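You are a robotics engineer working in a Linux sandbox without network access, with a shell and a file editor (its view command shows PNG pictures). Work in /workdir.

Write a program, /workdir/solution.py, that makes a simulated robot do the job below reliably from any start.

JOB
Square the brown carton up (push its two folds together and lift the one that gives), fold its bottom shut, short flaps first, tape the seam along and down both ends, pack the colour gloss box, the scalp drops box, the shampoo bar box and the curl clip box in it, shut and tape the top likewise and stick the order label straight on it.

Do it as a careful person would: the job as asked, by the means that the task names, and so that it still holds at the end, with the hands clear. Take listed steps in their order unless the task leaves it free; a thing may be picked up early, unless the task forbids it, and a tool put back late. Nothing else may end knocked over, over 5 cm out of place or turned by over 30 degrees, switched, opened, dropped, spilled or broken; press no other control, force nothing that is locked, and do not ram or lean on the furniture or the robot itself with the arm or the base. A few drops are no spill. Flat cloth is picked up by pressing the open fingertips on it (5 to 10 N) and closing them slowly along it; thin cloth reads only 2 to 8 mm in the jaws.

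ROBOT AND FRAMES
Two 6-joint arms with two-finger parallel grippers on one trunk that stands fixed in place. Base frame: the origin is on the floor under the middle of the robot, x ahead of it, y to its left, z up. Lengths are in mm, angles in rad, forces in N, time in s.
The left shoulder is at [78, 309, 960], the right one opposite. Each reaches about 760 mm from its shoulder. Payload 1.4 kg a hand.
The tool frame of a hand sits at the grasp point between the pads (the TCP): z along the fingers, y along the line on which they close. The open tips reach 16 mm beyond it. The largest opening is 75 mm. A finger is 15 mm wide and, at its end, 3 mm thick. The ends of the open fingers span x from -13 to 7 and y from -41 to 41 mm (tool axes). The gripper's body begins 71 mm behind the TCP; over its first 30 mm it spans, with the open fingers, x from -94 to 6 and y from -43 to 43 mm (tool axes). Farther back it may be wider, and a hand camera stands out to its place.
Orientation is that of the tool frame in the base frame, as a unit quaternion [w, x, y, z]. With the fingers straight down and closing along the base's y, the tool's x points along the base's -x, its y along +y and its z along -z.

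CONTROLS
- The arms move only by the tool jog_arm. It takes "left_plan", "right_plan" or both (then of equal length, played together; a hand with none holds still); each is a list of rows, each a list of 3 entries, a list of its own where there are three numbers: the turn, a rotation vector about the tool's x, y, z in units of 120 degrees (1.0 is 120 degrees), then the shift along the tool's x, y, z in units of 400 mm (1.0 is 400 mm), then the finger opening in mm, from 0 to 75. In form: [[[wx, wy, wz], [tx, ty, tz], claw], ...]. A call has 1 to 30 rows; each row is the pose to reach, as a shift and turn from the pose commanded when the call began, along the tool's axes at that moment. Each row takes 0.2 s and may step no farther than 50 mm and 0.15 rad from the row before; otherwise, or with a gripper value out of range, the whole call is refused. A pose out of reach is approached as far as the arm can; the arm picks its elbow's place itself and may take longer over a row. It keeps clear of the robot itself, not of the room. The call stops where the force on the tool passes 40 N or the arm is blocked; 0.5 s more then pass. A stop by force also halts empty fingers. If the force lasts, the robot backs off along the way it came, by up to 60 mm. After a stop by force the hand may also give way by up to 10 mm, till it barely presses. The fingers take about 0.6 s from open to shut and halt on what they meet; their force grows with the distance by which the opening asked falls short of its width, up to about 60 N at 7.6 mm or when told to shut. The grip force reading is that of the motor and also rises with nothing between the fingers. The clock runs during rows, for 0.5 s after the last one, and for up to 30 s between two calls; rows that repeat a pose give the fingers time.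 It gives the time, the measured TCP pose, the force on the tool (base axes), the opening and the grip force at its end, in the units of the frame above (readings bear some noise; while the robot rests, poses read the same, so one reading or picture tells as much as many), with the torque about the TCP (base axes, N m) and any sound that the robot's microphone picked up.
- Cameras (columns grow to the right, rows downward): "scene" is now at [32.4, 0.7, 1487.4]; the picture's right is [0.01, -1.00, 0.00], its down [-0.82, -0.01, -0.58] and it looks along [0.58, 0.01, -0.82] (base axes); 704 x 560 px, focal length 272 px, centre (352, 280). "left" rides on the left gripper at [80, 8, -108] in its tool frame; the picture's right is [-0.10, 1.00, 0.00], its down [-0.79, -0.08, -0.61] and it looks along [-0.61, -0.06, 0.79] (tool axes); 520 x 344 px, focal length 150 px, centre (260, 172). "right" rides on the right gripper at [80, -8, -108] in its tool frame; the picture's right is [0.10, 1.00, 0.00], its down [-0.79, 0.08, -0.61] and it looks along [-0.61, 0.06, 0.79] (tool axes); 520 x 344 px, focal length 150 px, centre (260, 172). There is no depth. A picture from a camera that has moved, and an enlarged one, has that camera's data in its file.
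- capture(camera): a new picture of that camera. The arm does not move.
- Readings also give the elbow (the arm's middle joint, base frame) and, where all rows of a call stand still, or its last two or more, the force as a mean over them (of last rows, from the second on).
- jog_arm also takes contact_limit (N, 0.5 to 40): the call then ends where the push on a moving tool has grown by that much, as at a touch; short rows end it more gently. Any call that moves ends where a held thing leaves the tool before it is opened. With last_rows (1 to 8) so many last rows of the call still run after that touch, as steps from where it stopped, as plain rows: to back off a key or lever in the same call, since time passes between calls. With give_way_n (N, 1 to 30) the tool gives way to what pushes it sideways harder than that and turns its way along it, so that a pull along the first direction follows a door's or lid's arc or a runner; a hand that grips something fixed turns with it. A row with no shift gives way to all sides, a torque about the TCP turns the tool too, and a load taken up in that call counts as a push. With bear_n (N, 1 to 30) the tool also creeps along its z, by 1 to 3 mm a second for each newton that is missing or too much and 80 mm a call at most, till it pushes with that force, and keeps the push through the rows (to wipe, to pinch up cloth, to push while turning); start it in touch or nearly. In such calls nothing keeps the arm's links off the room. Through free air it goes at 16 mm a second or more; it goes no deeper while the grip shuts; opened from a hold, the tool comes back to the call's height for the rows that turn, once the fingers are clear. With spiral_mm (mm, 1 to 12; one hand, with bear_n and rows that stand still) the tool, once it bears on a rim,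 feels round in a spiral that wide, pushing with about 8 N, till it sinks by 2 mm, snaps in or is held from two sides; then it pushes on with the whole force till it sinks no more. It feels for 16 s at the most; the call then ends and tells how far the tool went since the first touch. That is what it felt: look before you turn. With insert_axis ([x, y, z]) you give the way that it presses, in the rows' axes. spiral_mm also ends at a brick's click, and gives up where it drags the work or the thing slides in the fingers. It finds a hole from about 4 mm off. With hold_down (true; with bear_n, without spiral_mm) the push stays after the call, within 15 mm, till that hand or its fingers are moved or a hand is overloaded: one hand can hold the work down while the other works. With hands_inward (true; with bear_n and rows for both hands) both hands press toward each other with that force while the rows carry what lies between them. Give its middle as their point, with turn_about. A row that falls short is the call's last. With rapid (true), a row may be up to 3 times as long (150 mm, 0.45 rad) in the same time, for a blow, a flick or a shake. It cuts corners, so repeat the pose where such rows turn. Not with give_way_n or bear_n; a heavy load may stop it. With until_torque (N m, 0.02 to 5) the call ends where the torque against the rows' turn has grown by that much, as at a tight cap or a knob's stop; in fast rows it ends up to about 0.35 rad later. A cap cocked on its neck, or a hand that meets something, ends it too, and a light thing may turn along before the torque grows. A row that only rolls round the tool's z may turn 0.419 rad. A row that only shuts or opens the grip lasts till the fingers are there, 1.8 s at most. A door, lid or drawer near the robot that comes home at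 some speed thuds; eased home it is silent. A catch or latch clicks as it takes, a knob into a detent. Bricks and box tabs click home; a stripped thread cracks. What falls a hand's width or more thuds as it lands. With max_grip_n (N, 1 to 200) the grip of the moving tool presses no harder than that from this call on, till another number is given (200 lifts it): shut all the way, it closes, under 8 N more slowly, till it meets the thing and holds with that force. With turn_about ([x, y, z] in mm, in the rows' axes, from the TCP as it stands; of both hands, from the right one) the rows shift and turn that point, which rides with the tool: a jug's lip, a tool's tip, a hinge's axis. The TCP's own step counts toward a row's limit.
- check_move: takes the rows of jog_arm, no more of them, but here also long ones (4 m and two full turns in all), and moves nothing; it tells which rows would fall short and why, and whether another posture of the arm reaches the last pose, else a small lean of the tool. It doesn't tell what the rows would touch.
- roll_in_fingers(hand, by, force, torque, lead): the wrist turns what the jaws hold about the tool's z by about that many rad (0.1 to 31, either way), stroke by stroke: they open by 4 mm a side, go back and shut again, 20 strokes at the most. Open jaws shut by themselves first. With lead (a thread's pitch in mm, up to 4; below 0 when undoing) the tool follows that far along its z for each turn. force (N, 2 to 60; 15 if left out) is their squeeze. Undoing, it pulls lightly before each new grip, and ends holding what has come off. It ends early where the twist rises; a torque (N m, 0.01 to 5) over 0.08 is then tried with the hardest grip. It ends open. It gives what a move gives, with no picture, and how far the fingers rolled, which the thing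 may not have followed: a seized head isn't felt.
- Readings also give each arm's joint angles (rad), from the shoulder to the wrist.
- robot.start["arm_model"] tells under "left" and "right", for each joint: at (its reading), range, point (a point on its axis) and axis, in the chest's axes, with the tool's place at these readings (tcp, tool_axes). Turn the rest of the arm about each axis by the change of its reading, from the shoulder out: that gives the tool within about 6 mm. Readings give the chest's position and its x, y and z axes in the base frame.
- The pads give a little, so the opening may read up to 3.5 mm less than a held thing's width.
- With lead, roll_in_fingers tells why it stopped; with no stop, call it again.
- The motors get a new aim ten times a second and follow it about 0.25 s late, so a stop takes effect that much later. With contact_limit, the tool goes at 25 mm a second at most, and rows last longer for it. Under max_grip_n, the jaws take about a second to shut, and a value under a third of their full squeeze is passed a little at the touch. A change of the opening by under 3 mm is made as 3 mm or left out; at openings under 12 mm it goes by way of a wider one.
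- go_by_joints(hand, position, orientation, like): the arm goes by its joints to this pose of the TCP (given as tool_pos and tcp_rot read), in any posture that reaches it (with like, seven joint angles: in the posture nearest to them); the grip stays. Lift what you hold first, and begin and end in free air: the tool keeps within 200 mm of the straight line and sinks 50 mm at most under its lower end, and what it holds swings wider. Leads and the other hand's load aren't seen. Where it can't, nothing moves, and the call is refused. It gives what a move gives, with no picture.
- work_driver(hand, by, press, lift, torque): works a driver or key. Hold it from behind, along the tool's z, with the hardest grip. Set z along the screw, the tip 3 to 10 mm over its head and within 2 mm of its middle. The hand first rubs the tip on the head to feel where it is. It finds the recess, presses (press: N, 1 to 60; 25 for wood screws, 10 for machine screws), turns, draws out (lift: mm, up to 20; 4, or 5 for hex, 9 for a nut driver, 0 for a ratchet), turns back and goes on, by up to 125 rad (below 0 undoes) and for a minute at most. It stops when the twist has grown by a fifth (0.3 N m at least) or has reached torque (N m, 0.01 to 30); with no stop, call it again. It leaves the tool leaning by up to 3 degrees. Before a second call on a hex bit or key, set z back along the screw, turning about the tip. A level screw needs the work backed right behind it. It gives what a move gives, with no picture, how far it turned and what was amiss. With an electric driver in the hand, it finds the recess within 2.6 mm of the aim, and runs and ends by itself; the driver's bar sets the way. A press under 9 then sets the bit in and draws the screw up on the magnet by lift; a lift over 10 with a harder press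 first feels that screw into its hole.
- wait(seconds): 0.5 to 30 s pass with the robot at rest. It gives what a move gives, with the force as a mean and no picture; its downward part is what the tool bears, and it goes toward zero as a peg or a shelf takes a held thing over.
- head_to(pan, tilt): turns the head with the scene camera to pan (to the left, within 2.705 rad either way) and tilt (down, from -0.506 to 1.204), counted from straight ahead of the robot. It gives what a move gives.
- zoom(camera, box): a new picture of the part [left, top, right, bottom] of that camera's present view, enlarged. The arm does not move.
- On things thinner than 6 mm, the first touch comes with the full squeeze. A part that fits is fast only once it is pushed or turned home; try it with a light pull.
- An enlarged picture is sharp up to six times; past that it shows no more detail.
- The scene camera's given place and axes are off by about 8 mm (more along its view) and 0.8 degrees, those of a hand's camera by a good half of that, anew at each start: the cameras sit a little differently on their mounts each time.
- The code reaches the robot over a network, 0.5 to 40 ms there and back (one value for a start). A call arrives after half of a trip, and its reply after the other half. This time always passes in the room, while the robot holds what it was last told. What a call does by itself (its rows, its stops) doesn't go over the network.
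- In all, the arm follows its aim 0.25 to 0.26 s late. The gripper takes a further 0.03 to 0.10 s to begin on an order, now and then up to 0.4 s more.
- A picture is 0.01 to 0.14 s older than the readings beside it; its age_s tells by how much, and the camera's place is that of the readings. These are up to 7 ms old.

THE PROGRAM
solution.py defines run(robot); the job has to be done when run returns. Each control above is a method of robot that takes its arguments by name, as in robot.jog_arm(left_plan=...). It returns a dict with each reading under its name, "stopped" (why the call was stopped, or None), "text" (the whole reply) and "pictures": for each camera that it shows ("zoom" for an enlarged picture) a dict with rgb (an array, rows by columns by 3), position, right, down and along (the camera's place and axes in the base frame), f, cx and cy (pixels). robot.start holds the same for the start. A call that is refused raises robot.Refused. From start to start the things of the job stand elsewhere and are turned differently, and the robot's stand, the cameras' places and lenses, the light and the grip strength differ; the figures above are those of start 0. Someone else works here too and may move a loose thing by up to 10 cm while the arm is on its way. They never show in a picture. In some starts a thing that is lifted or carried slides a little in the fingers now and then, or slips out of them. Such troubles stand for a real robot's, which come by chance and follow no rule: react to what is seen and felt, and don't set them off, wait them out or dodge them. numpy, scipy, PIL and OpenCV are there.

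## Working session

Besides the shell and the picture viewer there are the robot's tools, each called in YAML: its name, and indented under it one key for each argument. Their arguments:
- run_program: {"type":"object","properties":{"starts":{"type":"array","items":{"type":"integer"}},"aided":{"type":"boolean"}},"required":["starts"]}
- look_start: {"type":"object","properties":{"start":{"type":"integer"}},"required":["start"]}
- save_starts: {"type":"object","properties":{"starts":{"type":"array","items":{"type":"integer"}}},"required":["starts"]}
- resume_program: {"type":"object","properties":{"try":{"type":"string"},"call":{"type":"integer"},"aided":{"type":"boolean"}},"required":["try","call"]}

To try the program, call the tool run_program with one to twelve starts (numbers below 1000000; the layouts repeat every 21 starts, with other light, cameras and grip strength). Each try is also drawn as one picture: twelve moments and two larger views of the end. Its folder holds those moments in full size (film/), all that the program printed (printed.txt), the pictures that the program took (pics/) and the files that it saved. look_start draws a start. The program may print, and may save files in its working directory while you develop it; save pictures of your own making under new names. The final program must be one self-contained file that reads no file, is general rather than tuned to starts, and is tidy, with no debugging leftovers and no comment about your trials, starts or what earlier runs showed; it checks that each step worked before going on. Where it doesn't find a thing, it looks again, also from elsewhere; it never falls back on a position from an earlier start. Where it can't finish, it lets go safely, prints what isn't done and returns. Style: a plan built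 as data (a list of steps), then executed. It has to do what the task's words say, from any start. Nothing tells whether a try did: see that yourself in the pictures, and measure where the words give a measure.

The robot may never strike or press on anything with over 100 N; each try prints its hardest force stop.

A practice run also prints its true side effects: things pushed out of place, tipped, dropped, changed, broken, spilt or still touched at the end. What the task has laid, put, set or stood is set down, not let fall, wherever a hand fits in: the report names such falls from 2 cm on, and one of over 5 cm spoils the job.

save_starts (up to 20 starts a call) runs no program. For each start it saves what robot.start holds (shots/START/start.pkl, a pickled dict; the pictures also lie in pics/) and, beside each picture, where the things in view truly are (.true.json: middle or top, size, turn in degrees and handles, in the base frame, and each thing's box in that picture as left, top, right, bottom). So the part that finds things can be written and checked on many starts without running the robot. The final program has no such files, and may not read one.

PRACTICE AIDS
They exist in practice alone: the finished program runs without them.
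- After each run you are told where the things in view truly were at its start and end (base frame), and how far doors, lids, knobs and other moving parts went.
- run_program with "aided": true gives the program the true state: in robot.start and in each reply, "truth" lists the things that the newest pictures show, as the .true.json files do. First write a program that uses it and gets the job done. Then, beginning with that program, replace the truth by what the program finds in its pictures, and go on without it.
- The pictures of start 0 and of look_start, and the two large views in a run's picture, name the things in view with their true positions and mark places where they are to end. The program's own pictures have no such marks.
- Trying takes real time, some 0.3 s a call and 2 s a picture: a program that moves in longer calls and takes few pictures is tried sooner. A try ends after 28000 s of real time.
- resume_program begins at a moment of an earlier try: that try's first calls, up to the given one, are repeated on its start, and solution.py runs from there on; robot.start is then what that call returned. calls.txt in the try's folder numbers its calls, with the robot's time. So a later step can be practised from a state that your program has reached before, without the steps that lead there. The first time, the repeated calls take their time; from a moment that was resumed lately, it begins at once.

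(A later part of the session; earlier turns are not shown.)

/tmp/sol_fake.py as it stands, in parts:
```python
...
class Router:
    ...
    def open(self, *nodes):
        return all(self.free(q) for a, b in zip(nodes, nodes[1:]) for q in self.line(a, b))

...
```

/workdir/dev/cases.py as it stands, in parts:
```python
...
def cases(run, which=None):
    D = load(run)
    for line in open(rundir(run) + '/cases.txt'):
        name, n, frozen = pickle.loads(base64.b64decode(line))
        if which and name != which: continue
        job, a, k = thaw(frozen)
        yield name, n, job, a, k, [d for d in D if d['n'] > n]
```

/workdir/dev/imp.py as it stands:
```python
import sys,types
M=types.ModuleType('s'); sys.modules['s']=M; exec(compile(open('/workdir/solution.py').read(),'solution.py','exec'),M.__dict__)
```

```bash
cd /workdir
cat src/20_arms.py
```

```text
# ---------------------------------------------------------------- the arms

SIDE = {"left": 1, "right": -1}
OTHER = {"left": "right", "right": "left"}
DOWN = np.diag([-1.0, 1.0, -1.0])
LOW = vec(-2.583, -1.536, 0.30, -1.536, 0.035, -2.059)
HIGH = vec(3.019, 2.059, 3.054, 1.536, 3.107, 2.059)
STIFFNESS = vec(80, 80, 80, 10, 10, 10)
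FRICTION = np.radians([0.42, 1.3, 1.3, 1.4, 1.0, 0.7])
SAG = np.radians([0.04, 0.06, 0.06, 0.5, 0.9, 0.9])
UPPER_ARM, FOREARM, FOREARM_RISE = 264.0, np.hypot(245, 60), np.arctan2(60, 245)
STRETCH = 515.0
TIP = 16.0
OPEN = 75.0


def shoulder_of(hand):
    return vec(60, 300 * SIDE[hand], 960)


def inverse(hand, p, R):
    """Joint angles for a tool pose, or for the nearest one to which the arm stretches."""
    s = SIDE[hand]
    z = R[:, 2]
    w = p - 166.3 * z - 44 * R[:, 0] - shoulder_of(hand)
    yaw = np.arctan2(w[1], w[0])
    out, across = vec(np.cos(yaw), np.sin(yaw), 0), vec(-np.sin(yaw), np.cos(yaw), 0)
    pitch = np.arctan2(-z[2], z @ out)
    r, h = np.hypot(w[0], w[1]) - 20 - 74 * np.cos(pitch), w[2] + 74 * np.sin(pitch)
    r, h = vec(r, h) * min(1, STRETCH / np.hypot(r, h))
    span = np.hypot(r, h)
    shoulder = np.arctan2(r, h) - np.arccos(np.clip((UPPER_ARM**2 + span**2 - FOREARM**2) / (2 * UPPER_ARM * span), -1, 1))
    fore = FOREARM_RISE - np.arctan2(h - UPPER_ARM * np.cos(shoulder), r - UPPER_ARM * np.sin(shoulder))
    elbow = fore - shoulder + np.pi / 2
    x0 = -np.sin(pitch) * out - np.cos(pitch) * EZ
    roll = np.arctan2(-R[:, 1] @ x0, R[:, 0] @ x0)
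    return vec(-s * yaw, shoulder, elbow, pitch - fore, np.pi / 2 + s * np.arcsin(np.clip(z @ across, -1, 1)), -s * roll)


def turn_about(axis, angle):
    R, i, j = np.eye(3), (axis + 1) % 3, (axis + 2) % 3
    R[i, i] = R[j, j] = np.cos(angle)
    R[j, i] = np.sin(angle)
    R[i, j] = -R[j, i]
    return R


def chain(hand, q):
    """Tool position and axes, and a point on and the direction of each joint's axis."""
    s = SIDE[hand]
    R0 = turn_about(2, -s * q[0])
    R1 = R0 @ turn_about(1, q[1])
    R2 = R1 @ turn_about(1, q[2] - np.pi / 2)
    R3 = R2 @ turn_about(1, q[3])
    R4 = R3 @ turn_about(2, s * (q[4] - np.pi / 2))
    R5 = R4 @ turn_about(0, -s * q[5])
    base = shoulder_of(hand)
    shoulder = base + 20 * R0[:, 0]
    elbow = shoulder + UPPER_ARM * R1[:, 2]
    wrist = elbow + R2 @ vec(245, 0, 60)
    hub = wrist + 74 * R3[:, 0]
    tcp = hub + R5 @ vec(166.3, 0, -44)
    axes = np.array([-s * EZ, R0[:, 1], R0[:, 1], R0[:, 1], s * R3[:, 2], -s * R4[:, 0]])
    return tcp, np.column_stack([-R5[:, 2], R5[:, 1], R5[:, 0]]), np.array([base, shoulder, elbow, wrist, hub, hub]), axes


def jacobian(hand, q):
    tcp, _, points, axes = chain(hand, q)
    return np.vstack([np.cross(axes, tcp - points).T / 1000, axes.T])


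def droop(hand, q):
    """How far the gears, behind the readings, give way to the arm's own weight."""
    tcp, R, points, axes = chain(hand, q)
    centres = [*(points[1:4] + points[2:5]) / 2, tcp + R @ vec(-40, 0, -110)]
    torque = np.zeros(6)
    for centre, weight, joints in zip(centres, (12.8, 9.8, 4.4, 7.4), (2, 3, 4, 6)):
        torque[:joints] += (axes * np.cross((centre - points) / 1000, -weight * EZ)).sum(1)[:joints]
    return SAG * torque


@dataclass
class Way:
    """A waypoint: TCP position, tool axes, opening, and the force and torque to exert there. None keeps the last."""
    p: np.ndarray = None
    R: np.ndarray = None
    grip: float = None
    force: np.ndarray = None
    torque: np.ndarray = None

    def after(self, last):
        return replace(last, **{k: v for k, v in vars(self).items() if v is not None})

    def toward(self, other, f):
        R = self.R @ Rotation.from_rotvec(rotvec(self.R.T @ other.R) * f).as_matrix()
        return Way(self.p + f * (other.p - self.p), R, other.grip,
                   self.force + f * (other.force - self.force), self.torque + f * (other.torque - self.torque))

    def moved(self, shift, force=None):
        return replace(self, p=self.p + shift, force=self.force if force is None else force)

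    @property
    def tip(self):
        return self.p + TIP * self.R[:, 2]


def tip_at(point, R, grip=0.0, force=ZERO):
    return Way(point - TIP * R[:, 2], R, grip, force, np.cross(TIP * R[:, 2], force) / 1000)


def touching(point, way, R, push=0.0):
    """The shut fingertips' foremost corner on a face, pushing this way into it; a push under 0 is a gap of so many mm."""
    corner = vec(-2.5, 0, 0) + vec(6.5, 3, 0) * np.clip(5 * way @ R, -1, 1)
    return tip_at(point - R @ corner - max(-push, 0) * way, R, force=max(push, 0) * way)


@dataclass
class Load:
    """What a hand holds, in tool axes: its weight, its centre of mass and spheres that wrap it."""
    weight: float = 0.0
    centre: np.ndarray = field(default_factory=lambda: ZERO)
    spheres: np.ndarray = field(default_factory=lambda: np.empty((0, 4)))


@lru_cache(maxsize=None)
def hand_spheres(hand, grip):
    """Spheres that wrap the fingers (from the tips on), the gripper and its camera, in tool axes."""
    finger = [(-3, 2, 11, 6), (-3, 3, 0, 8), (-5, 5, -15, 10), (-6, 7, -34, 12), (-24, 7, -38, 11), (-8, 11, -56, 15), (-34, 11, -58, 15), (-60, 9, -63, 12)]
    fingers = [(x, s * (grip / 2 + y), z, r) for x, y, z, r in finger for s in (1, -1)]
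    body = [(x, y, -88, 22) for x in (-76, -44, -12) for y in (-26, 0, 26)]
    motor = [(-44, 0, -125, 36), (-44, 0, -166, 40)]
    camera = [(80, 8 * SIDE[hand], -108, 20), (52, 4 * SIDE[hand], -112, 14), (22, 0, -112, 16)]
    return np.array(fingers + body + motor + camera, float)


class Arm:
    """One arm's true state, and what its soft joints must be told to get where they should be.

    Apart from what they sag, its true joint angles lie by zero off their readings, and the whole arm by shift off its drawing.
    """

    def __init__(self, hand, reading):
        self.hand, self.zero, self.shift = hand, np.zeros(6), ZERO
        self.sense = np.zeros(6, int)
        self.load = Load()
        self.goal = Way(None, DOWN, OPEN, ZERO, ZERO)
        self.read(reading)
        self.command = self.reading.copy()
        self.relax()

    def relax(self):
        """Aim at where the tool is, with no push, and forget what was learnt about friction."""
        self.goal = Way(self.p, self.R, self.goal.grip, ZERO, ZERO)
        self.band = np.array([-FRICTION, FRICTION])

    def read(self, reading):
        self.reading = np.delete(reading[self.hand + "_joint angles"], 2)
        self.width = reading[self.hand + "_width"]
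        q = self.reading + self.zero
        self.q = q + droop(self.hand, q) - SAG * self.effort(self.goal, q)
        self.p, self.R = self.pose(self.q)

    def pose(self, q):
        p, R = chain(self.hand, q)[:2]
        return p + self.shift, R

    def solve(self, way):
        return inverse(self.hand, way.p - self.shift, way.R)

    def margin(self, way):
        """How far the joint nearest to a limit is from it at this waypoint; 50 mm short of full stretch count as a radian."""
        q = self.solve(way)
        span = (UPPER_ARM + FOREARM) * np.cos((q[2] - FOREARM_RISE) / 2)
        return float(min((q - self.zero - LOW).min(), (HIGH + self.zero - q).min(), (STRETCH - 0.5 - span) / 50))

    @property
    def tip(self):
        return self.p + TIP * self.R[:, 2]

    @property
    def tool(self):
        return Solid(self.p, self.R, ZERO)

    def spheres(self, q, grip, loaded=True):
        tcp, R, (_, shoulder, elbow, wrist, hub, _), axes = chain(self.hand, q)
        local = np.vstack([hand_spheres(self.hand, round(grip)), (self.load if loaded else Load()).spheres])
        motor = [(*(wrist + f * (hub - wrist) + 65 * SIDE[self.hand] * axes[4]), 45) for f in (1.15, 0.55)]
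        forearm = [(*(wrist + f * (elbow - wrist)), r) for f, r in ((0, 54), (0.25, 46), (0.5, 48), (0.75, 58), (1, 58))]
        upper_arm = [(*(elbow + f * (shoulder - elbow)), 55) for f in (0.25, 0.5)]
        return np.vstack([np.column_stack([tcp + local[:, :3] @ R.T, local[:, 3]]), motor, forearm, upper_arm]) + np.r_[self.shift, 0]

    def spheres_at(self, way):
        return self.spheres(self.solve(way), way.grip)

    def effort(self, way, q):
        """The joints' torques that bear the load and exert the force wanted."""
        up = self.load.weight * EZ
        return jacobian(self.hand, q).T @ np.r_[way.force + up, way.torque + np.cross(way.R @ self.load.centre / 1000, up)]

    def lead(self, way, q):
        """By how much a command must differ from the true joint angles, were there no friction."""
        return self.effort(way, q) * (1 / STIFFNESS + SAG) - droop(self.hand, q) - self.zero

    def commands(self, ways):
        """Joint commands that lead the waypoints by what friction and force take."""
        at, out = self.q.copy(), []
        for way in ways:
            q = self.solve(way)
            moves = np.abs(q - at) > 0.0015
            self.sense = np.where(moves, np.sign(q - at), self.sense).astype(int)
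            at = np.where(moves, q, at)
            friction = np.where(self.sense > 0, self.band[1], np.where(self.sense < 0, self.band[0], 0))
            out.append(np.clip(at + friction + self.lead(way, q), LOW + 0.015, HIGH - 0.015))
        return out

    def learn(self, before):
        """After a move through free air: take the lag of each joint that slid as its friction."""
        lag = self.command - self.q - self.lead(self.goal, self.q)
        short = (self.solve(self.goal) - self.q) * self.sense > 0
        for j, sense in enumerate(self.sense):
            if sense and (short[j] or abs(self.q[j] - before[j]) > 0.003):
                self.band[int(sense > 0), j] = sense * np.clip(sense * lag[j], 0, 2.2 * FRICTION[j])

    def miss(self):
        return norm(self.p - self.goal.p), np.degrees(norm(rotvec(self.R.T @ self.goal.R)))


def apart(a, b):
    """The gap between two sets of spheres."""
    return float((np.linalg.norm(a[:, None, :3] - b[None, :, :3], axis=2) - a[:, None, 3] - b[None, :, 3]).min())


class Router:
    """Finds a way through free air for one arm, in joint space."""
    STRIDE = 0.06
    ROOM = vec(0.15, 0.15, 0.45, 0.12, 0.25, 0.12)

    def __init__(self, arm, goal, solids, other=None):
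        self.arm, self.solids, self.other = arm, solids, other
        self.clear = 28.0
        self.grips = {arm.goal.grip, goal.grip}
        self.start, self.end = arm.solve(arm.goal), arm.solve(goal)
        self.ends = [(s[:, :3], self.gaps(s)) for s in map(self.spheres, (self.start, self.end))]

    def spheres(self, q):
        return np.vstack([self.arm.spheres(q, grip) for grip in self.grips])

    def gaps(self, spheres):
        gap = gaps(spheres, self.solids)
        if self.other is not None:
            between = np.linalg.norm(spheres[:, None, :3] - self.other[None, :, :3], axis=2) - self.other[None, :, 3]
            gap = np.minimum(gap, between.min(1) - spheres[:, 3] - 15)
        return gap

    def free(self, q):
        """Clear of everything; near either end of the way, by as little as the end itself is."""
        spheres = self.spheres(q)
        need = np.min([gap - 4 + 0.15 * np.linalg.norm(spheres[:, :3] - at, axis=1) for at, gap in self.ends], 0)
        return bool((self.gaps(spheres) >= np.minimum(need, self.clear)).all())

    def within(self, q):
        """Well off the joints' limits and off full stretch."""
        return np.clip(q, LOW + self.arm.zero + self.ROOM, HIGH + self.arm.zero - self.ROOM * vec(1, 1, 0.3, 1, 1, 1))

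    def line(self, a, b):
        n = int(np.abs(b - a).max() / self.STRIDE) + 1
        return [a + (b - a) * k / n for k in range(1, n + 1)]

    def open(self, *nodes):
        return all(self.free(q) for a, b in zip(nodes, nodes[1:]) for q in self.line(a, b))

    def retreats(self, q):
        """Postures that lie a clear stretch up or back from this one."""
        p, R = self.arm.pose(q)
        shifts = [d * r for r in (50, 110, 180) for d in (EZ, -R[:, 2], unit(EZ - R[:, 2]))]
        postures = (self.within(self.arm.solve(Way(p + shift, R))) for shift in shifts)
        return [q] + [r for r in postures if self.open(q, r)]

    def nodes(self):
        if self.open(self.start, self.end):
            return [self.start, self.end]
        firsts, lasts = self.retreats(self.start), self.retreats(self.end)

        def length(vias):
            return np.abs(np.diff([self.start, *vias, self.end], axis=0)).max(1).sum()

        for vias in sorted(product(firsts, lasts), key=length)[:40]:
            if self.open(*vias):
                return [self.start, *vias, self.end]
        rng = np.random.default_rng(0)
        for spread in np.linspace(0.2, 1.0, 250):
            a, b = firsts[rng.integers(len(firsts))], lasts[rng.integers(len(lasts))]
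            via = self.within(a + rng.random() * (b - a) + spread * rng.normal(size=6) * vec(0.7, 0.6, 0.6, 0.8, 0.6, 0.4))
            if self.free(via) and self.open(a, via, b):
                return [self.start, a, via, b, self.end]
        return None

    def path(self):
        nodes = self.nodes()
        if nodes is None:
            self.clear = 10.0
            nodes = self.nodes()
        return nodes and [q for a, b in zip(nodes, nodes[1:]) if norm(b - a) > 1e-6 for q in self.line(a, b)] + [self.end]


class Body:
    """Moves the two arms."""

    def __init__(self, robot):
        self.robot = robot
        self.last = robot.start
        self.arms = {hand: Arm(hand, self.last) for hand in SIDE}
        self.left, self.right = self.arms["left"], self.arms["right"]

    def take(self, reply):
        self.last = reply
        for arm in self.arms.values():
            arm.read(reply)
        return reply

    def spheres(self):
        return np.vstack([arm.spheres(arm.q, arm.width, loaded=False) for arm in self.arms.values()])

    def wait(self, seconds):
        self.take(self.robot.wait(seconds=seconds))

    def play(self, rows, **options):
        """Send joint commands with openings, cut up to suit the limits of a row and of a call."""
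        def told(h, q):
            return chain(h, q)[:2]

        poses = {h: [told(h, self.arms[h].command) + (None, self.arms[h].command)] for h in rows}
        for row in zip(*rows.values()):
            parts = 1
            for h, (q, _) in zip(rows, row):
                (p, R), (p0, R0) = told(h, q), poses[h][-1][:2]
                parts = max(parts, int(norm(p - p0) / 46) + 1, int(norm(rotvec(R0.T @ R)) / 0.14) + 1)
            for h, (q, grip) in zip(rows, row):
                poses[h] += [told(h, part) + (grip, part) for part in np.linspace(poses[h][-1][3], q, parts + 1)[1:]]
        done, total = 0, len(poses[next(iter(rows))]) - 1
        while done < total:
            end = done + 1
            while end < min(done + 30, total) and all(np.trace(ps[done][1].T @ ps[end + 1][1]) > -0.5 for ps in poses.values()):
                end += 1
            plans = {}
            for h, ps in poses.items():
                p0, R0 = ps[done][:2]
                plans[h + "_plan"] = [[(rotvec(R0.T @ R) / np.radians(120)).tolist(), (R0.T @ (p - p0) / 400).tolist(), float(grip)]
                                      for p, R, grip, _ in ps[done + 1:end + 1]]
            reply = self.take(self.robot.jog_arm(**plans, **options))
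            cut_short = reply["stopped"] or "out of reach" in reply["text"]
            for h, ps in poses.items():
                self.arms[h].command = self.arms[h].reading.copy() if cut_short else ps[end][3]
            if cut_short:
                raise Failed("a hand has run into something or lost its hold") if reply["stopped"] else Crowded("the arms are in each other's way")
            done = end

    def move(self, left=None, right=None, step=35, turn=7, hold=0, exact=0, **options):
        """Straight from waypoint to waypoint, by at most step and turn a row; with exact, set right at the end so many times."""
        paths = {}
        for h, ways in (("left", left), ("right", right)):
            if ways is not None:
                paths[h] = [self.arms[h].goal]
                for way in ways if isinstance(ways, list) else [ways]:
                    paths[h].append(way.after(paths[h][-1]))
        fine = {h: [] for h in paths}
        for i in range(1, max(map(len, paths.values()))):
            legs = {h: (path[min(i - 1, len(path) - 1)], path[min(i, len(path) - 1)]) for h, path in paths.items()}
            n = max(int(max(norm(b.p - a.p) / step, np.degrees(norm(rotvec(a.R.T @ b.R))) / turn, norm(b.force - a.force) / 3) - 1e-6) + 1
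                    for a, b in legs.values())
            for h, (a, b) in legs.items():
                fine[h] += [a.toward(b, k / n) for k in range(1, n + 1)]
        for _ in range(exact + 1):
            before, rows = {h: self.arms[h].q.copy() for h in fine}, {}
            for h, ways in fine.items():
                ways = ways + ways[-1:] * max(hold, 2 if exact else 0)
                rows[h] = list(zip(self.arms[h].commands(ways), (way.grip for way in ways)))
                self.arms[h].goal = ways[-1]
            self.play(rows, **options)
            for h in fine:
                if exact and self.arms[h].miss()[0] < 20 and self.arms[h].margin(self.arms[h].goal) > 0.02:
                    self.arms[h].learn(before[h])
            if all(off < 1.5 and turned < 0.7 for off, turned in (self.arms[h].miss() for h in fine)):
                break
            fine = {h: ways[-1:] for h, ways in fine.items()}

    def back_off(self, hand, solids):
        """Up and back from the work, whichever way keeps the hand clearest of it and of the other arm."""
        arm, other = self.arms[hand], self.arms[OTHER[hand]]
        beside = other.spheres_at(other.goal)

        def room(shift):
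            ways = [arm.goal.moved(f * shift) for f in (0.15, 0.3, 0.5, 0.75, 1)]
            return sum(np.minimum(gaps(arm.spheres_at(way), solids), 10).sum() + min(apart(arm.spheres_at(way), beside), 45)
                       + 200 * min(arm.margin(way) - 0.05, 0) for way in ways) + shift[2] / 10

        if gaps(arm.spheres_at(arm.goal), solids).min() < 20 or apart(arm.spheres_at(arm.goal), beside) < 40:
            ways = [way for way in map(unit, grid((-2, 3, 1), (-2, 3, 1), (1, 4, 2))) if way @ arm.R[:, 2] < 0]
            self.move(**{hand: arm.goal.moved(max((70 * way for way in ways), key=room))}, step=12)

    def follow(self, paths, goals, exact):
        """Along paths in joint space, all ending together."""
        n = max(len(path) for path in paths.values()) * 2 // 3 + 1
        ways = {}
        for h, path in paths.items():
            ways[h] = [Way(*self.arms[h].pose(path[int(np.ceil(len(path) * k / n)) - 1]), goals[h].grip if 3 * k > n else None, ZERO, ZERO)
                       for k in range(1, n)] + [goals[h]]
        self.move(**ways, step=46, turn=8)
        for h in paths:
            self.remind(h)
        if any(self.arms[h].miss()[0] > 45 for h in paths):
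            raise Failed("an arm was held up on its way")
        if exact:
            self.move(**{h: Way() for h in paths}, exact=exact)

    def remind(self, hand):
        """Give the arm its command as a whole, since rows only tell it how far to go on."""
        q = self.arms[hand].command
        p, R = chain(hand, q)[:2]
        with suppress(self.robot.Refused):
            self.take(self.robot.go_by_joints(hand=hand, position=p.tolist(), like=np.insert(q, 2, 0).tolist(),
                                              orientation=np.roll(Rotation.from_matrix(R).as_quat(), 1).tolist()))

    def halt(self, hand):
        """Stay where the hand is, and stop pushing."""
        arm = self.arms[hand]
        arm.command = arm.reading.copy()
        self.remind(hand)
        arm.relax()

    def routes(self, solids, goals):
        """The legs that take the hands to their goals, each a path for one hand or, where they stay well apart, for both."""
        if len(goals) == 2:
            paths = {h: Router(self.arms[h], goals[h], solids).path() for h in goals}
            if all(paths.values()) and all(apart(*(self.arms[h].spheres(path[int(f * (len(path) - 1))], goals[h].grip) for h, path in paths.items())) > 70
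                                           for f in np.linspace(0, 1, 25)):
                return [paths]
        for order in (list(goals), list(goals)[::-1])[:len(goals)]:
            there, legs = {h: arm.spheres_at(arm.goal) for h, arm in self.arms.items()}, []
            for h in order:
                legs.append({h: Router(self.arms[h], goals[h], solids, there[OTHER[h]]).path()})
                there[h] = self.arms[h].spheres_at(goals[h])
            if all(path for leg in legs for path in leg.values()):
                return legs
        raise Crowded("no free way for the arm")

    def travel(self, solids, exact=0, **goals):
        """Through free air, round the solids and round each other; hands that are hemmed in back off first."""
        goals = {h: way.after(replace(self.arms[h].goal, force=ZERO, torque=ZERO)) for h, way in goals.items()}
        for last_try in (False, False, True):
            try:
                for paths in self.routes(solids, goals):
                    self.follow(paths, goals, exact)
                return
            except Crowded:
                if last_try:
                    raise
            for hand in goals:
                self.halt(hand)
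            for hand in goals:
                with suppress(Crowded):
                    self.back_off(hand, solids)

    def eases(self, hand, stations, snug=False):
        """How comfortably the arm takes these waypoints, each among its solids: 1 with room to spare, 0 at a limit or in touch.

        The fingertips may touch, and the rest of the fingers needs less room than the hand; in a snug place, hardly any.
        """
        arm = self.arms[hand]
        for way, _ in stations:
            yield arm.margin(way) / 0.3
        for way, solids in stations:
            gap = gaps(arm.spheres(arm.solve(way), way.grip, loaded=False), solids)
            yield min(gap[6:16].min() / 12 + 0.8 * snug, gap[16:].min() / 25)
```

```bash
cd /workdir && cat src/60_job.py
```

```text
# ---------------------------------------------------------------- the job

PARKED = {hand: Way(vec(170, 560 * side, 1000), rot(EZ, 60 * side) @ DOWN) for hand, side in SIDE.items()}
ABOVE_THE_TABLE = standing(620, -100, TABLE, 0, (700, 760, HEIGHT + 2 * FLAP))


@dataclass
class Held:
    """A thing in a hand: how and from where it was taken, and how it sits in the tool's axes."""
    name: str
    hand: str
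    hold: "Hold"
    origin: Solid
    seat: Solid

    def at(self, thing, force=ZERO):
        """The waypoint that brings it to this place."""
        R = thing.axes @ self.seat.axes.T
        return Way(thing.centre - R @ self.seat.centre, R, 0.0, force, ZERO)


class Job:
    """What is known of the table, and the means to look and to move."""

    def __init__(self, robot):
        self.body = Body(robot)
        self.eyes = Eyes(self.body)
        self.things = {}
        self.carton = FLAT
        self.held = self.work_spot = self.packing_spot = self.lane = self.gun_home = self.stroked = None
        self.taped = set()

    def solids(self, *without):
        solids = TRUNK + [thing.bears(part) for name, thing in self.things.items() if name not in without for part in kind_for(name, thing).bulk]
        return solids + ([] if "carton" in without else self.carton.solids())

    def screens(self, name):
        """What may stand between a camera and this thing."""
        goods = [self.carton.shell.bears(box) for box in self.carton.goods.values()]
        return self.solids(name, "table", *((GUN, "label feeder") if name == LABEL else ()))[len(TRUNK):] + goods

    def top(self, margin=0):
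        """The table's top: from where to where it reaches in x and in y."""
        corners = self.things["table"].corners()[:, :2]
        return np.column_stack([np.sort(corners, 0)[3] + margin, np.sort(corners, 0)[4] - margin])

    def on_table(self, solids):
        """How far within the table's rim these solids lie."""
        points, (low, high) = np.vstack([solid.corners()[:, :2] for solid in solids]), self.top().T
        return min((points - low).min(), (high - points).min())

    def slipped(self):
        return self.held is not None and self.body.arms[self.held.hand].width < min(self.held.hold.width - 1, 3)

    def idle(self, hand):
        return not self.body.arms[hand].goal.force.any() and not (self.held and self.held.hand == hand)

    def travel(self, exact=0, shun=(), **goals):
        """Through free air; a hand that has nothing to do gets out of the way."""
        away = {h: PARKED[h] for h, arm in self.body.arms.items() if self.idle(h) and norm(arm.goal.p - PARKED[h].p) > 1}
        self.body.travel([*self.solids(), *shun], exact, **{**away, **goals})

    def park(self, *hands):
        self.body.travel(self.solids(), **{hand: PARKED[hand] for hand in hands or SIDE})

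    def aim(self, stations, options):
        """For each hand, those of its optional tool axes with which it takes its stations most easily, apart from the other hand; and the ease.

        stations(hand, axes) gives the waypoints, each among its solids.
        """
        ranked = {}
        for hand, choices in options.items():
            eases = [(least(self.body.eases(hand, stations(hand, R))), R) for R in choices]
            ranked[hand] = [(ease, R, [self.body.arms[hand].spheres_at(way)[6:] for way, _ in stations(hand, R)])
                            for ease, R in sorted(eases, key=lambda pair: pair[1][2, 2] / 20 - pair[0])[:60]]

        def checks(choice):
            yield from (ease for ease, _, _ in choice)
            for one, other in combinations(choice, 2):
                yield from (np.interp(apart(a, b), (-25, 12, 50), (-1, 0.5, 1)) for a, b in zip(one[2], other[2]))

        choice, ease = best_of([(sum(1 + R[2, 2] for _, R, _ in choice) / 40, choice) for choice in product(*ranked.values())], checks)
        log("aim", round(ease, 2), [(h[0], round(e, 2), R[:, 2].round(2).tolist(), R[:, 0].round(2).tolist()) for h, (e, R, _) in zip(ranked, choice or ())])
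        return {hand: R for hand, (_, R, _) in zip(ranked, choice or ())}, ease


def least(eases):
    """The least of some eases, 1 at most; one under 0 is bad enough."""
    low = 1.0
    for ease in eases:
        low = min(low, ease)
        if low < 0:
            break
    return low


def feasible(found, what):
    """What a search found, if it can be done at all."""
    option, ease = found
    if ease < 0.05:
        raise Failed(f"no way to {what}")
    return option


@lru_cache(maxsize=None)
def downward(most):
    """Tool axes that lean by up to so much from straight down, to all sides and at every roll."""
    leans = [(0, 0)] + [(lean, side) for lean in range(12, most + 1, 12) for side in np.linspace(0, 360, 6 + lean // 4, endpoint=False)]
    return [rot(heading(side + 90), -lean) @ rot(EZ, roll) @ DOWN for lean, side in leans for roll in range(0, 360, 30)]


def astride(across, leans=range(-60, 61, 5)):
    """Tool axes that close along this level line, at any lean."""
    return [frame(rot(across, lean) @ -EZ, y=side * across) for lean in leans for side in (1, -1)]


def view(job, hand, target, toward, distance, span, shun=()):
    """A picture of the target from a hand's camera, looking past its fingers and what they hold in about this direction."""
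    arm, other, solids = job.body.arms[hand], job.body.arms[OTHER[hand]], [*job.solids(), *shun]
    (eye, axes), other = job.eyes.mounts[hand], other.spheres_at(other.goal)
    own = np.vstack([hand_spheres(hand, round(arm.goal.grip))[:-3], arm.load.spheres])
    ranges = np.linalg.norm(own[:, :3] - eye, axis=1)
    rays = [rot(EY, up) @ rot(axes[:, 1], aside) @ axes[:, 2] for up, aside in product((0, 15, 30), (-45, -30, 0, 30, 45))]
    rays = [ray for ray in rays if (np.arccos((own[:, :3] - eye) @ ray / ranges) - np.arcsin(np.minimum(own[:, 3] / ranges, 1))).min() > 0.12]
    straight = frame(toward, x=vec(0.3, 0.2, 0.9))
    options = []
    for lean, ray, roll in product((0, 20, 40), rays, range(0, 360, 30)):
        for side in range(0, 360, 45 if lean else 360):
            R = straight @ rot(heading(side), lean) @ rot(EZ, roll) @ frame(ray, y=EY).T
            way = Way(target - R @ (eye + distance * ray), R, arm.goal.grip)
            options.append((lean / 100 + norm(arm.solve(way) - arm.q) / 8, way))

    def checks(way):
        yield from job.body.eases(hand, [(way, solids)])
        yield min(gaps(arm.spheres_at(way), solids).min() / 25, apart(arm.spheres_at(way), other) / 60)

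    job.travel(shun=shun, **{hand: feasible(best_of(options, checks), "get a good view")})
    return job.eyes.look(hand, target, span)


def clear_picture(job, solids, span, movable=tuple(SIDE)):
    """A picture of these solids from the head, with an arm parked first if it hides much of them and is free to go."""
    points = np.vstack([solid.outline()[:, :3] for solid in solids])
    whole, arms = job.eyes.placed(job.eyes.whole["scene"]), job.body.arms
    column, row = np.clip(whole.pixels(points), 0, whole.size - 1).astype(int).T
    hiding = [hand for hand in movable if whole.covered(arms[hand].spheres(arms[hand].q, arms[hand].width))[row, column].mean() > 0.12]
    if hiding:
        job.park(*hiding)
    return job.eyes.look("scene", points.mean(0), span)


def glances(job, solids, span, movable=tuple(SIDE)):
    """Pictures in which a thing should show, each with how far from its last place to seek it there:
    one close up from the head, and if the arms are free a wide one and one from each hand, high over all that may stand on the table."""
    yield clear_picture(job, solids, span, movable), 120
    if len(movable) == 2:
        middle = np.mean([solid.centre for solid in solids], 0)
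        job.park()
        yield job.eyes.look("scene", middle, span + 500), 330
        for hand in SIDE:
            with suppress(Failed):
                yield view(job, hand, middle, unit(level(middle - shoulder_of(hand))) - 1.2 * EZ, 450, 1000, [ABOVE_THE_TABLE]), 330


def find(job, name):
    thing = job.things[name]
    kind, place, others = kind_for(name, thing), place_of(thing), job.screens(name)
    for picture, reach in glances(job, kind.parts(place), 320 + max(kind.size)):
        found = kind.confirm(place, [picture], others)
        if found is None:
            found = kind.seek(round_about(place, reach), [picture], others)
        if found is not None:
            job.things[name] = kind.at(*found)
            return job.things[name]
    raise Failed(f"the {name} is not to be seen")


def seen_from(job, hand, name, thing):
    """The exact place of a thing that should lie here, as the hand over it sees it; None if it is not there."""
    kind = replace(kind_for(name, thing), foot=thing.centre[2] - thing.size[2] / 2)
    found = kind.confirm(np.r_[place_of(thing), 0], [job.eyes.look(hand, thing.centre, 2.2 * max(thing.size))], job.screens(name))
    return None if found is None else kind.at(*found)


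def scan_flap(job, carton, picture, key):
    """The carton with this flap at the angle at which its free edges lie best on the picture's; those that show on its crease tell nothing."""
    others = [solid for solid in carton.solids() if norm(solid.centre - carton.flap(*key).centre) > 1] + job.screens("carton")
    across = unit(np.cross(carton.wall(key[0]).axes[:, 0], carton.hinge(*key)[0] - picture.p))

    def support(angle):
        flaps = [carton.folded(key[:1], key[1], angle).flap(*key)]
        tracing = Tracing(picture, flaps, others, None, 12)
        free = ramp(np.abs((tracing.points(flaps) - picture.p) @ across), 5, 10)
        return free @ (tracing.scores(np.zeros(len(free))) - 0.4) - abs(angle - carton.flaps[key]) / 12

    return carton.folded(key[:1], key[1], max(range(-20, 93, 2), key=support))


def fit_carton(job, known, picture, flaps, shear):
    """The carton as the picture shows it near this guess, and how well it fits."""
    def fitted(guess, doubt):
        def carton(v):
            return guess.placed(*v[:3], angle=v[3], flaps={**guess.flaps, **dict(zip(flaps, v[4:]))})

        values = np.r_[place_of(guess), guess.angle, [guess.flaps[key] for key in flaps]]
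        found, score = fit(lambda v: carton(v).solids(), values, (5, 5, 3, shear, *[doubt] * len(flaps)), [picture], job.screens("carton"), reaches=(14, 6, 3))
        return carton(found), score

    carton, score = fitted(known, 0)
    for key in 2 * list(flaps):
        carton = scan_flap(job, carton, picture, key)
    return fitted(carton, 3) if flaps else (carton, score)


def measure(job, *guesses, flaps=(), shear=0.0, movable=tuple(SIDE)):
    """Look at the carton and note how it stands: as known, or as one of these guesses. These flaps may have moved, and its squareness by about shear.

    The farther a fit is from what is known, the better it has to be.
    """
    for picture, reach in glances(job, job.carton.solids(), 600, movable):
        maps, twists = edge_maps(picture), range(-reach // 4, reach // 4 + 1, 4)
        fits = [fit_carton(job, job.carton, picture, flaps, shear)]
        for guess in (job.carton, *guesses):
            shift = sweep(picture, maps, guess.solids(), job.screens("carton"), guess.centre, reach, twists)
            carton, score = fit_carton(job, guess.placed(*place_of(guess) + shift), picture, flaps, shear)
            fits.append((carton, score - norm(shift[:2]) / 4000 - 0.02 * (guess is not job.carton)))
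        carton, score = max(fits, key=lambda pair: pair[1])
        if score > 0.39:
            job.carton = carton
            return carton
    raise Failed("the carton is not as it should be")


def glimpse(job, *guesses, shear):
    """Measure the carton if enough of it shows between the hands at work."""
    with suppress(Failed):
        measure(job, *guesses, shear=shear, movable=())
    return job.carton
```

```bash
cd /workdir && cat dev/cases.py && sed -n 1,250p src/45_fit.py | grep -n "def sweep" -A32; ls runs/090_start43; wc -l runs/090_start43/cases.txt
```

```text
"""Replay of recorded perception cases: for name, n, job, args, kw, shots in cases(run)"""
exec(open('/workdir/dev/data.py').read())
import base64
def cases(run, which=None):
    D = load(run)
    for line in open(rundir(run) + '/cases.txt'):
        name, n, frozen = pickle.loads(base64.b64decode(line))
        if which and name != which: continue
        job, a, k = thaw(frozen)
        yield name, n, job, a, k, [d for d in D if d['n'] > n]
86:def sweep(picture, maps, solids, others, middle, reach, twists):
87-    """The shift (x, y) of up to reach and the twist about middle with which the solids' edges best lie on the picture's."""
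88-    _, _, points, runs = edge_marks(picture, solids, others, 16)
89-    shifts, found = np.array(grid((-reach, reach + 1, 6), (-reach, reach + 1, 6), (0, 1))), []
90-    for twist in twists:
91-        at, run = middle + (points - middle) @ rot(EZ, twist).T, runs @ rot(EZ, twist).T
92-        ways = np.arctan2(*(picture.pixels(at + run) - picture.pixels(at)).T[::-1]) * 12 / np.pi
93-        column, row = np.clip(picture.pixels(shifts[:, None] + at) + 0.5, 0, picture.size - 1).astype(int).T
94-        scores = maps[ways.round().astype(int)[:, None] % 12, row, column].sum(0)
95-        found.append((scores.max(), vec(*shifts[scores.argmax(), :2], twist)))
96-    return max(found, key=lambda pair: pair[0])[1]
97-
98-
99-class Tracing:
100-    """The edges of some solids that a picture should show, and how much like an edge it looks across each, within so many mm."""
101-
102-    def __init__(self, picture, solids, others, tint, reach):
103-        self.picture = picture
104-        scale = picture.f / max(picture.depth(np.mean([solid.centre for solid in solids], 0)), 80)
105-        owner, local, points, runs = edge_marks(picture, solids, others, max(4.0, 6 / scale))
106-        at, run = picture.pixels(points), picture.pixels(points + runs / 2) - picture.pixels(points - runs / 2)
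107-        length = np.linalg.norm(run, axis=1)
108-        column, row = np.clip(at, 0, picture.size - 1).astype(int).T
109-        shown = (length > 1.5) & ((at > 3) & (at < picture.size - 4)).all(1) & ~picture.hidden[row, column]
110-        self.owner, self.local, self.at, self.run = owner[shown], local[shown], at[shown], run[shown]
111-        self.normal = (run[shown] / length[shown, None]) @ [(0, 1), (-1, 0)]
112-        self.span = int(reach * scale) + 3
113-        self.profiles = self.across(solids, tint, max(0.6, scale * reach / 12)) if shown.any() else np.zeros((0, 2 * self.span + 1))
114-
115-    def points(self, solids):
116-        centres, axes = (np.array([getattr(solid, k) for solid in solids])[self.owner] for k in ("centre", "axes"))
117-        return centres + np.einsum("nij,nj->ni", axes, self.local)
118-
calls.txt
cases.txt
film
film.png
out.txt
pics
printed.txt
solution.py
state_room.txt
state_square.txt
state_stand.txt
state_survey.txt
truth.jsonl
16 runs/090_start43/cases.txt
```

```bash
cd /workdir && for s in 39 43 44; do python3 - <<E
import pickle,base64
for l in open('runs/090_start$s/cases.txt').readlines()[-2:]:
    try:
        n=pickle.loads(base64.b64decode(l)); print($s,n[0],n[1])
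    except Exception as e: print($s,'bad',e)
E
ls runs/090_start$s/pics | tail -2; ls -la --time-style=full-iso runs/090_start$s/out.txt | cut -c24-; done; cat dev/data.py; grep -h "cpu=" runs/090_start*/out.txt | sed 's/.*== //' | awk '{split($NF,a,"="); if (a[2]>25) print}'
```

```text
39 measure 201
39 measure 253
297_zoom.json
297_zoom.png
t 8953 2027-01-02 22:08:34.938689249 +0000 runs/090_start39/out.txt
43 measure 200
43 measure 214
256_zoom.json
256_zoom.png
t 5723 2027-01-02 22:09:32.343931629 +0000 runs/090_start43/out.txt
44 measure 221
44 measure 260
305_zoom.json
305_zoom.png
t 9232 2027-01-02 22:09:52.390388919 +0000 runs/090_start44/out.txt
exec(open('/workdir/dev/imp.py').read())
from s import *
import json,glob,time,pickle,os,sys
from PIL import Image
def rundir(run): return f"/workdir/runs/{run}" if os.path.isdir(f"/workdir/runs/{run}") else glob.glob(f"/workdir/runs/{run}*")[0]
def load(run):
    d=rundir(run)
    rows=[json.loads(l) for l in open(d+'/truth.jsonl')]
    fs=sorted(glob.glob(d+'/pics/*.png'),key=lambda f:int(os.path.basename(f).split('_')[0])); fs=[f for f in fs if not os.path.basename(f).startswith('000')]
    out=[]; k=len(fs)-1
    for r in rows[::-1]:
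        want='zoom' if r['call']=='zoom' else r['args']['camera']
        while not fs[k].endswith(want+'.png'): k-=1
        f=fs[k]; k-=1
        j=json.load(open(f[:-4]+'.json')); j['rgb']=np.array(Image.open(f).convert('RGB'))
        out.append(dict(name=os.path.basename(f)[:-4],cam=r['args']['camera'],shot=j,read=r['read'],truth=r['truth'],n=r['n'],call=r['call']))
    return out[::-1]
class Still:
    def __init__(s,start): s.start=start
def start_of(run):
    d=rundir(run); P={}
    for c in ('scene','left','right'):
        j=json.load(open(f'{d}/pics/000_{c}.json')); j['rgb']=np.array(Image.open(f'{d}/pics/000_{c}.png').convert('RGB')); P[c]=j
    return P
def restore(run,step='cal'):
    import base64
    n,s=open(rundir(run)+f'/state_{step}.txt').read().split()
    return thaw(pickle.loads(base64.b64decode(s))[2])
def placed(job,d):
    job.body.take(scalars(d['read'])); p=job.eyes.placed(Picture.given(d['cam'],d['shot'])); return replace(p,hidden=p.covered(job.body.spheres()))
def draw(im,pic,solids,col=(255,0,0),k=1):
    for s in solids:
        c=s.corners()
        if pic.depth(c).min()<20: continue
        u=(pic.pixels(c)+.5)*k-.5
        for bit in (1,2,4):
            for i in range(8):
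                if not i&bit: cv2.line(im,tuple((u[i]*16).astype(int).tolist()),tuple((u[i|bit]*16).astype(int).tolist()),col,1,cv2.LINE_AA,4)
    return im
def sheet(ims,cols,name='a',w=None):
    w=w or 1500//cols; ims=[cv2.resize(i,(w,int(w*i.shape[0]/i.shape[1])),interpolation=cv2.INTER_AREA) for i in ims]; h=max(i.shape[0] for i in ims)
    W=np.zeros((h*((len(ims)+cols-1)//cols),w*cols,3),np.uint8)
    for k,i in enumerate(ims): W[k//cols*h:k//cols*h+i.shape[0],k%cols*w:(k%cols+1)*w]=i
    Image.fromarray(W).save(f'/workdir/v/{name}.png')
def scalars(r): return {k:(v[0] if len(v)==1 else v) for k,v in r.items()}
RUNS=['060_start0','061_start1','060_start2']+[f'061_start{k}' for k in range(3,14)]+['060_start20']

def traced(pic,solids,k=2,box=None,col=(0,255,255)):
    im=cv2.resize(pic.rgb,None,fx=k,fy=k,interpolation=cv2.INTER_CUBIC); t=Tracing(pic,solids,[],None,3)
    for a,r in zip(t.at,t.run): cv2.line(im,tuple((((a-r/4+.5)*k-.5)*16).astype(int).tolist()),tuple((((a+r/4+.5)*k-.5)*16).astype(int).tolist()),col,1,cv2.LINE_AA,4)
    if box and len(t.at):
        c=(t.at.min(0)+t.at.max(0))/2*k; h=np.ptp(t.at,axis=0).max()*k*.6+6
        im=cv2.getRectSubPix(im,(int(2*h),int(2*h)),tuple(c.tolist()))
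    return im
survey done #99 t=162.9 cpu=46.3
survey done #99 t=163.4 cpu=44.0
square done #272 t=505.6 cpu=26.3
long done #416 t=827.2 cpu=76.6
tlong done #1087 t=2129.8 cpu=189.0
survey done #99 t=165.5 cpu=47.5
square done #277 t=545.9 cpu=50.4
short done #351 t=744.7 cpu=152.7
survey done #99 t=164.5 cpu=48.2
survey done #99 t=165.8 cpu=53.1
square done #267 t=492.4 cpu=25.6
short done #337 t=686.0 cpu=157.3
survey done #99 t=166.9 cpu=40.7
square done #208 t=399.8 cpu=27.5
survey done #99 t=163.8 cpu=53.4
survey done #99 t=161.8 cpu=42.6
survey done #99 t=165.8 cpu=78.2
square done #251 t=494.4 cpu=51.1
survey done #99 t=164.3 cpu=45.5
survey done #99 t=165.4 cpu=42.4
square done #180 t=355.6 cpu=28.0
stand done #200 t=409.7 cpu=32.1
survey done #99 t=166.4 cpu=73.5
square done #199 t=383.5 cpu=27.1
```

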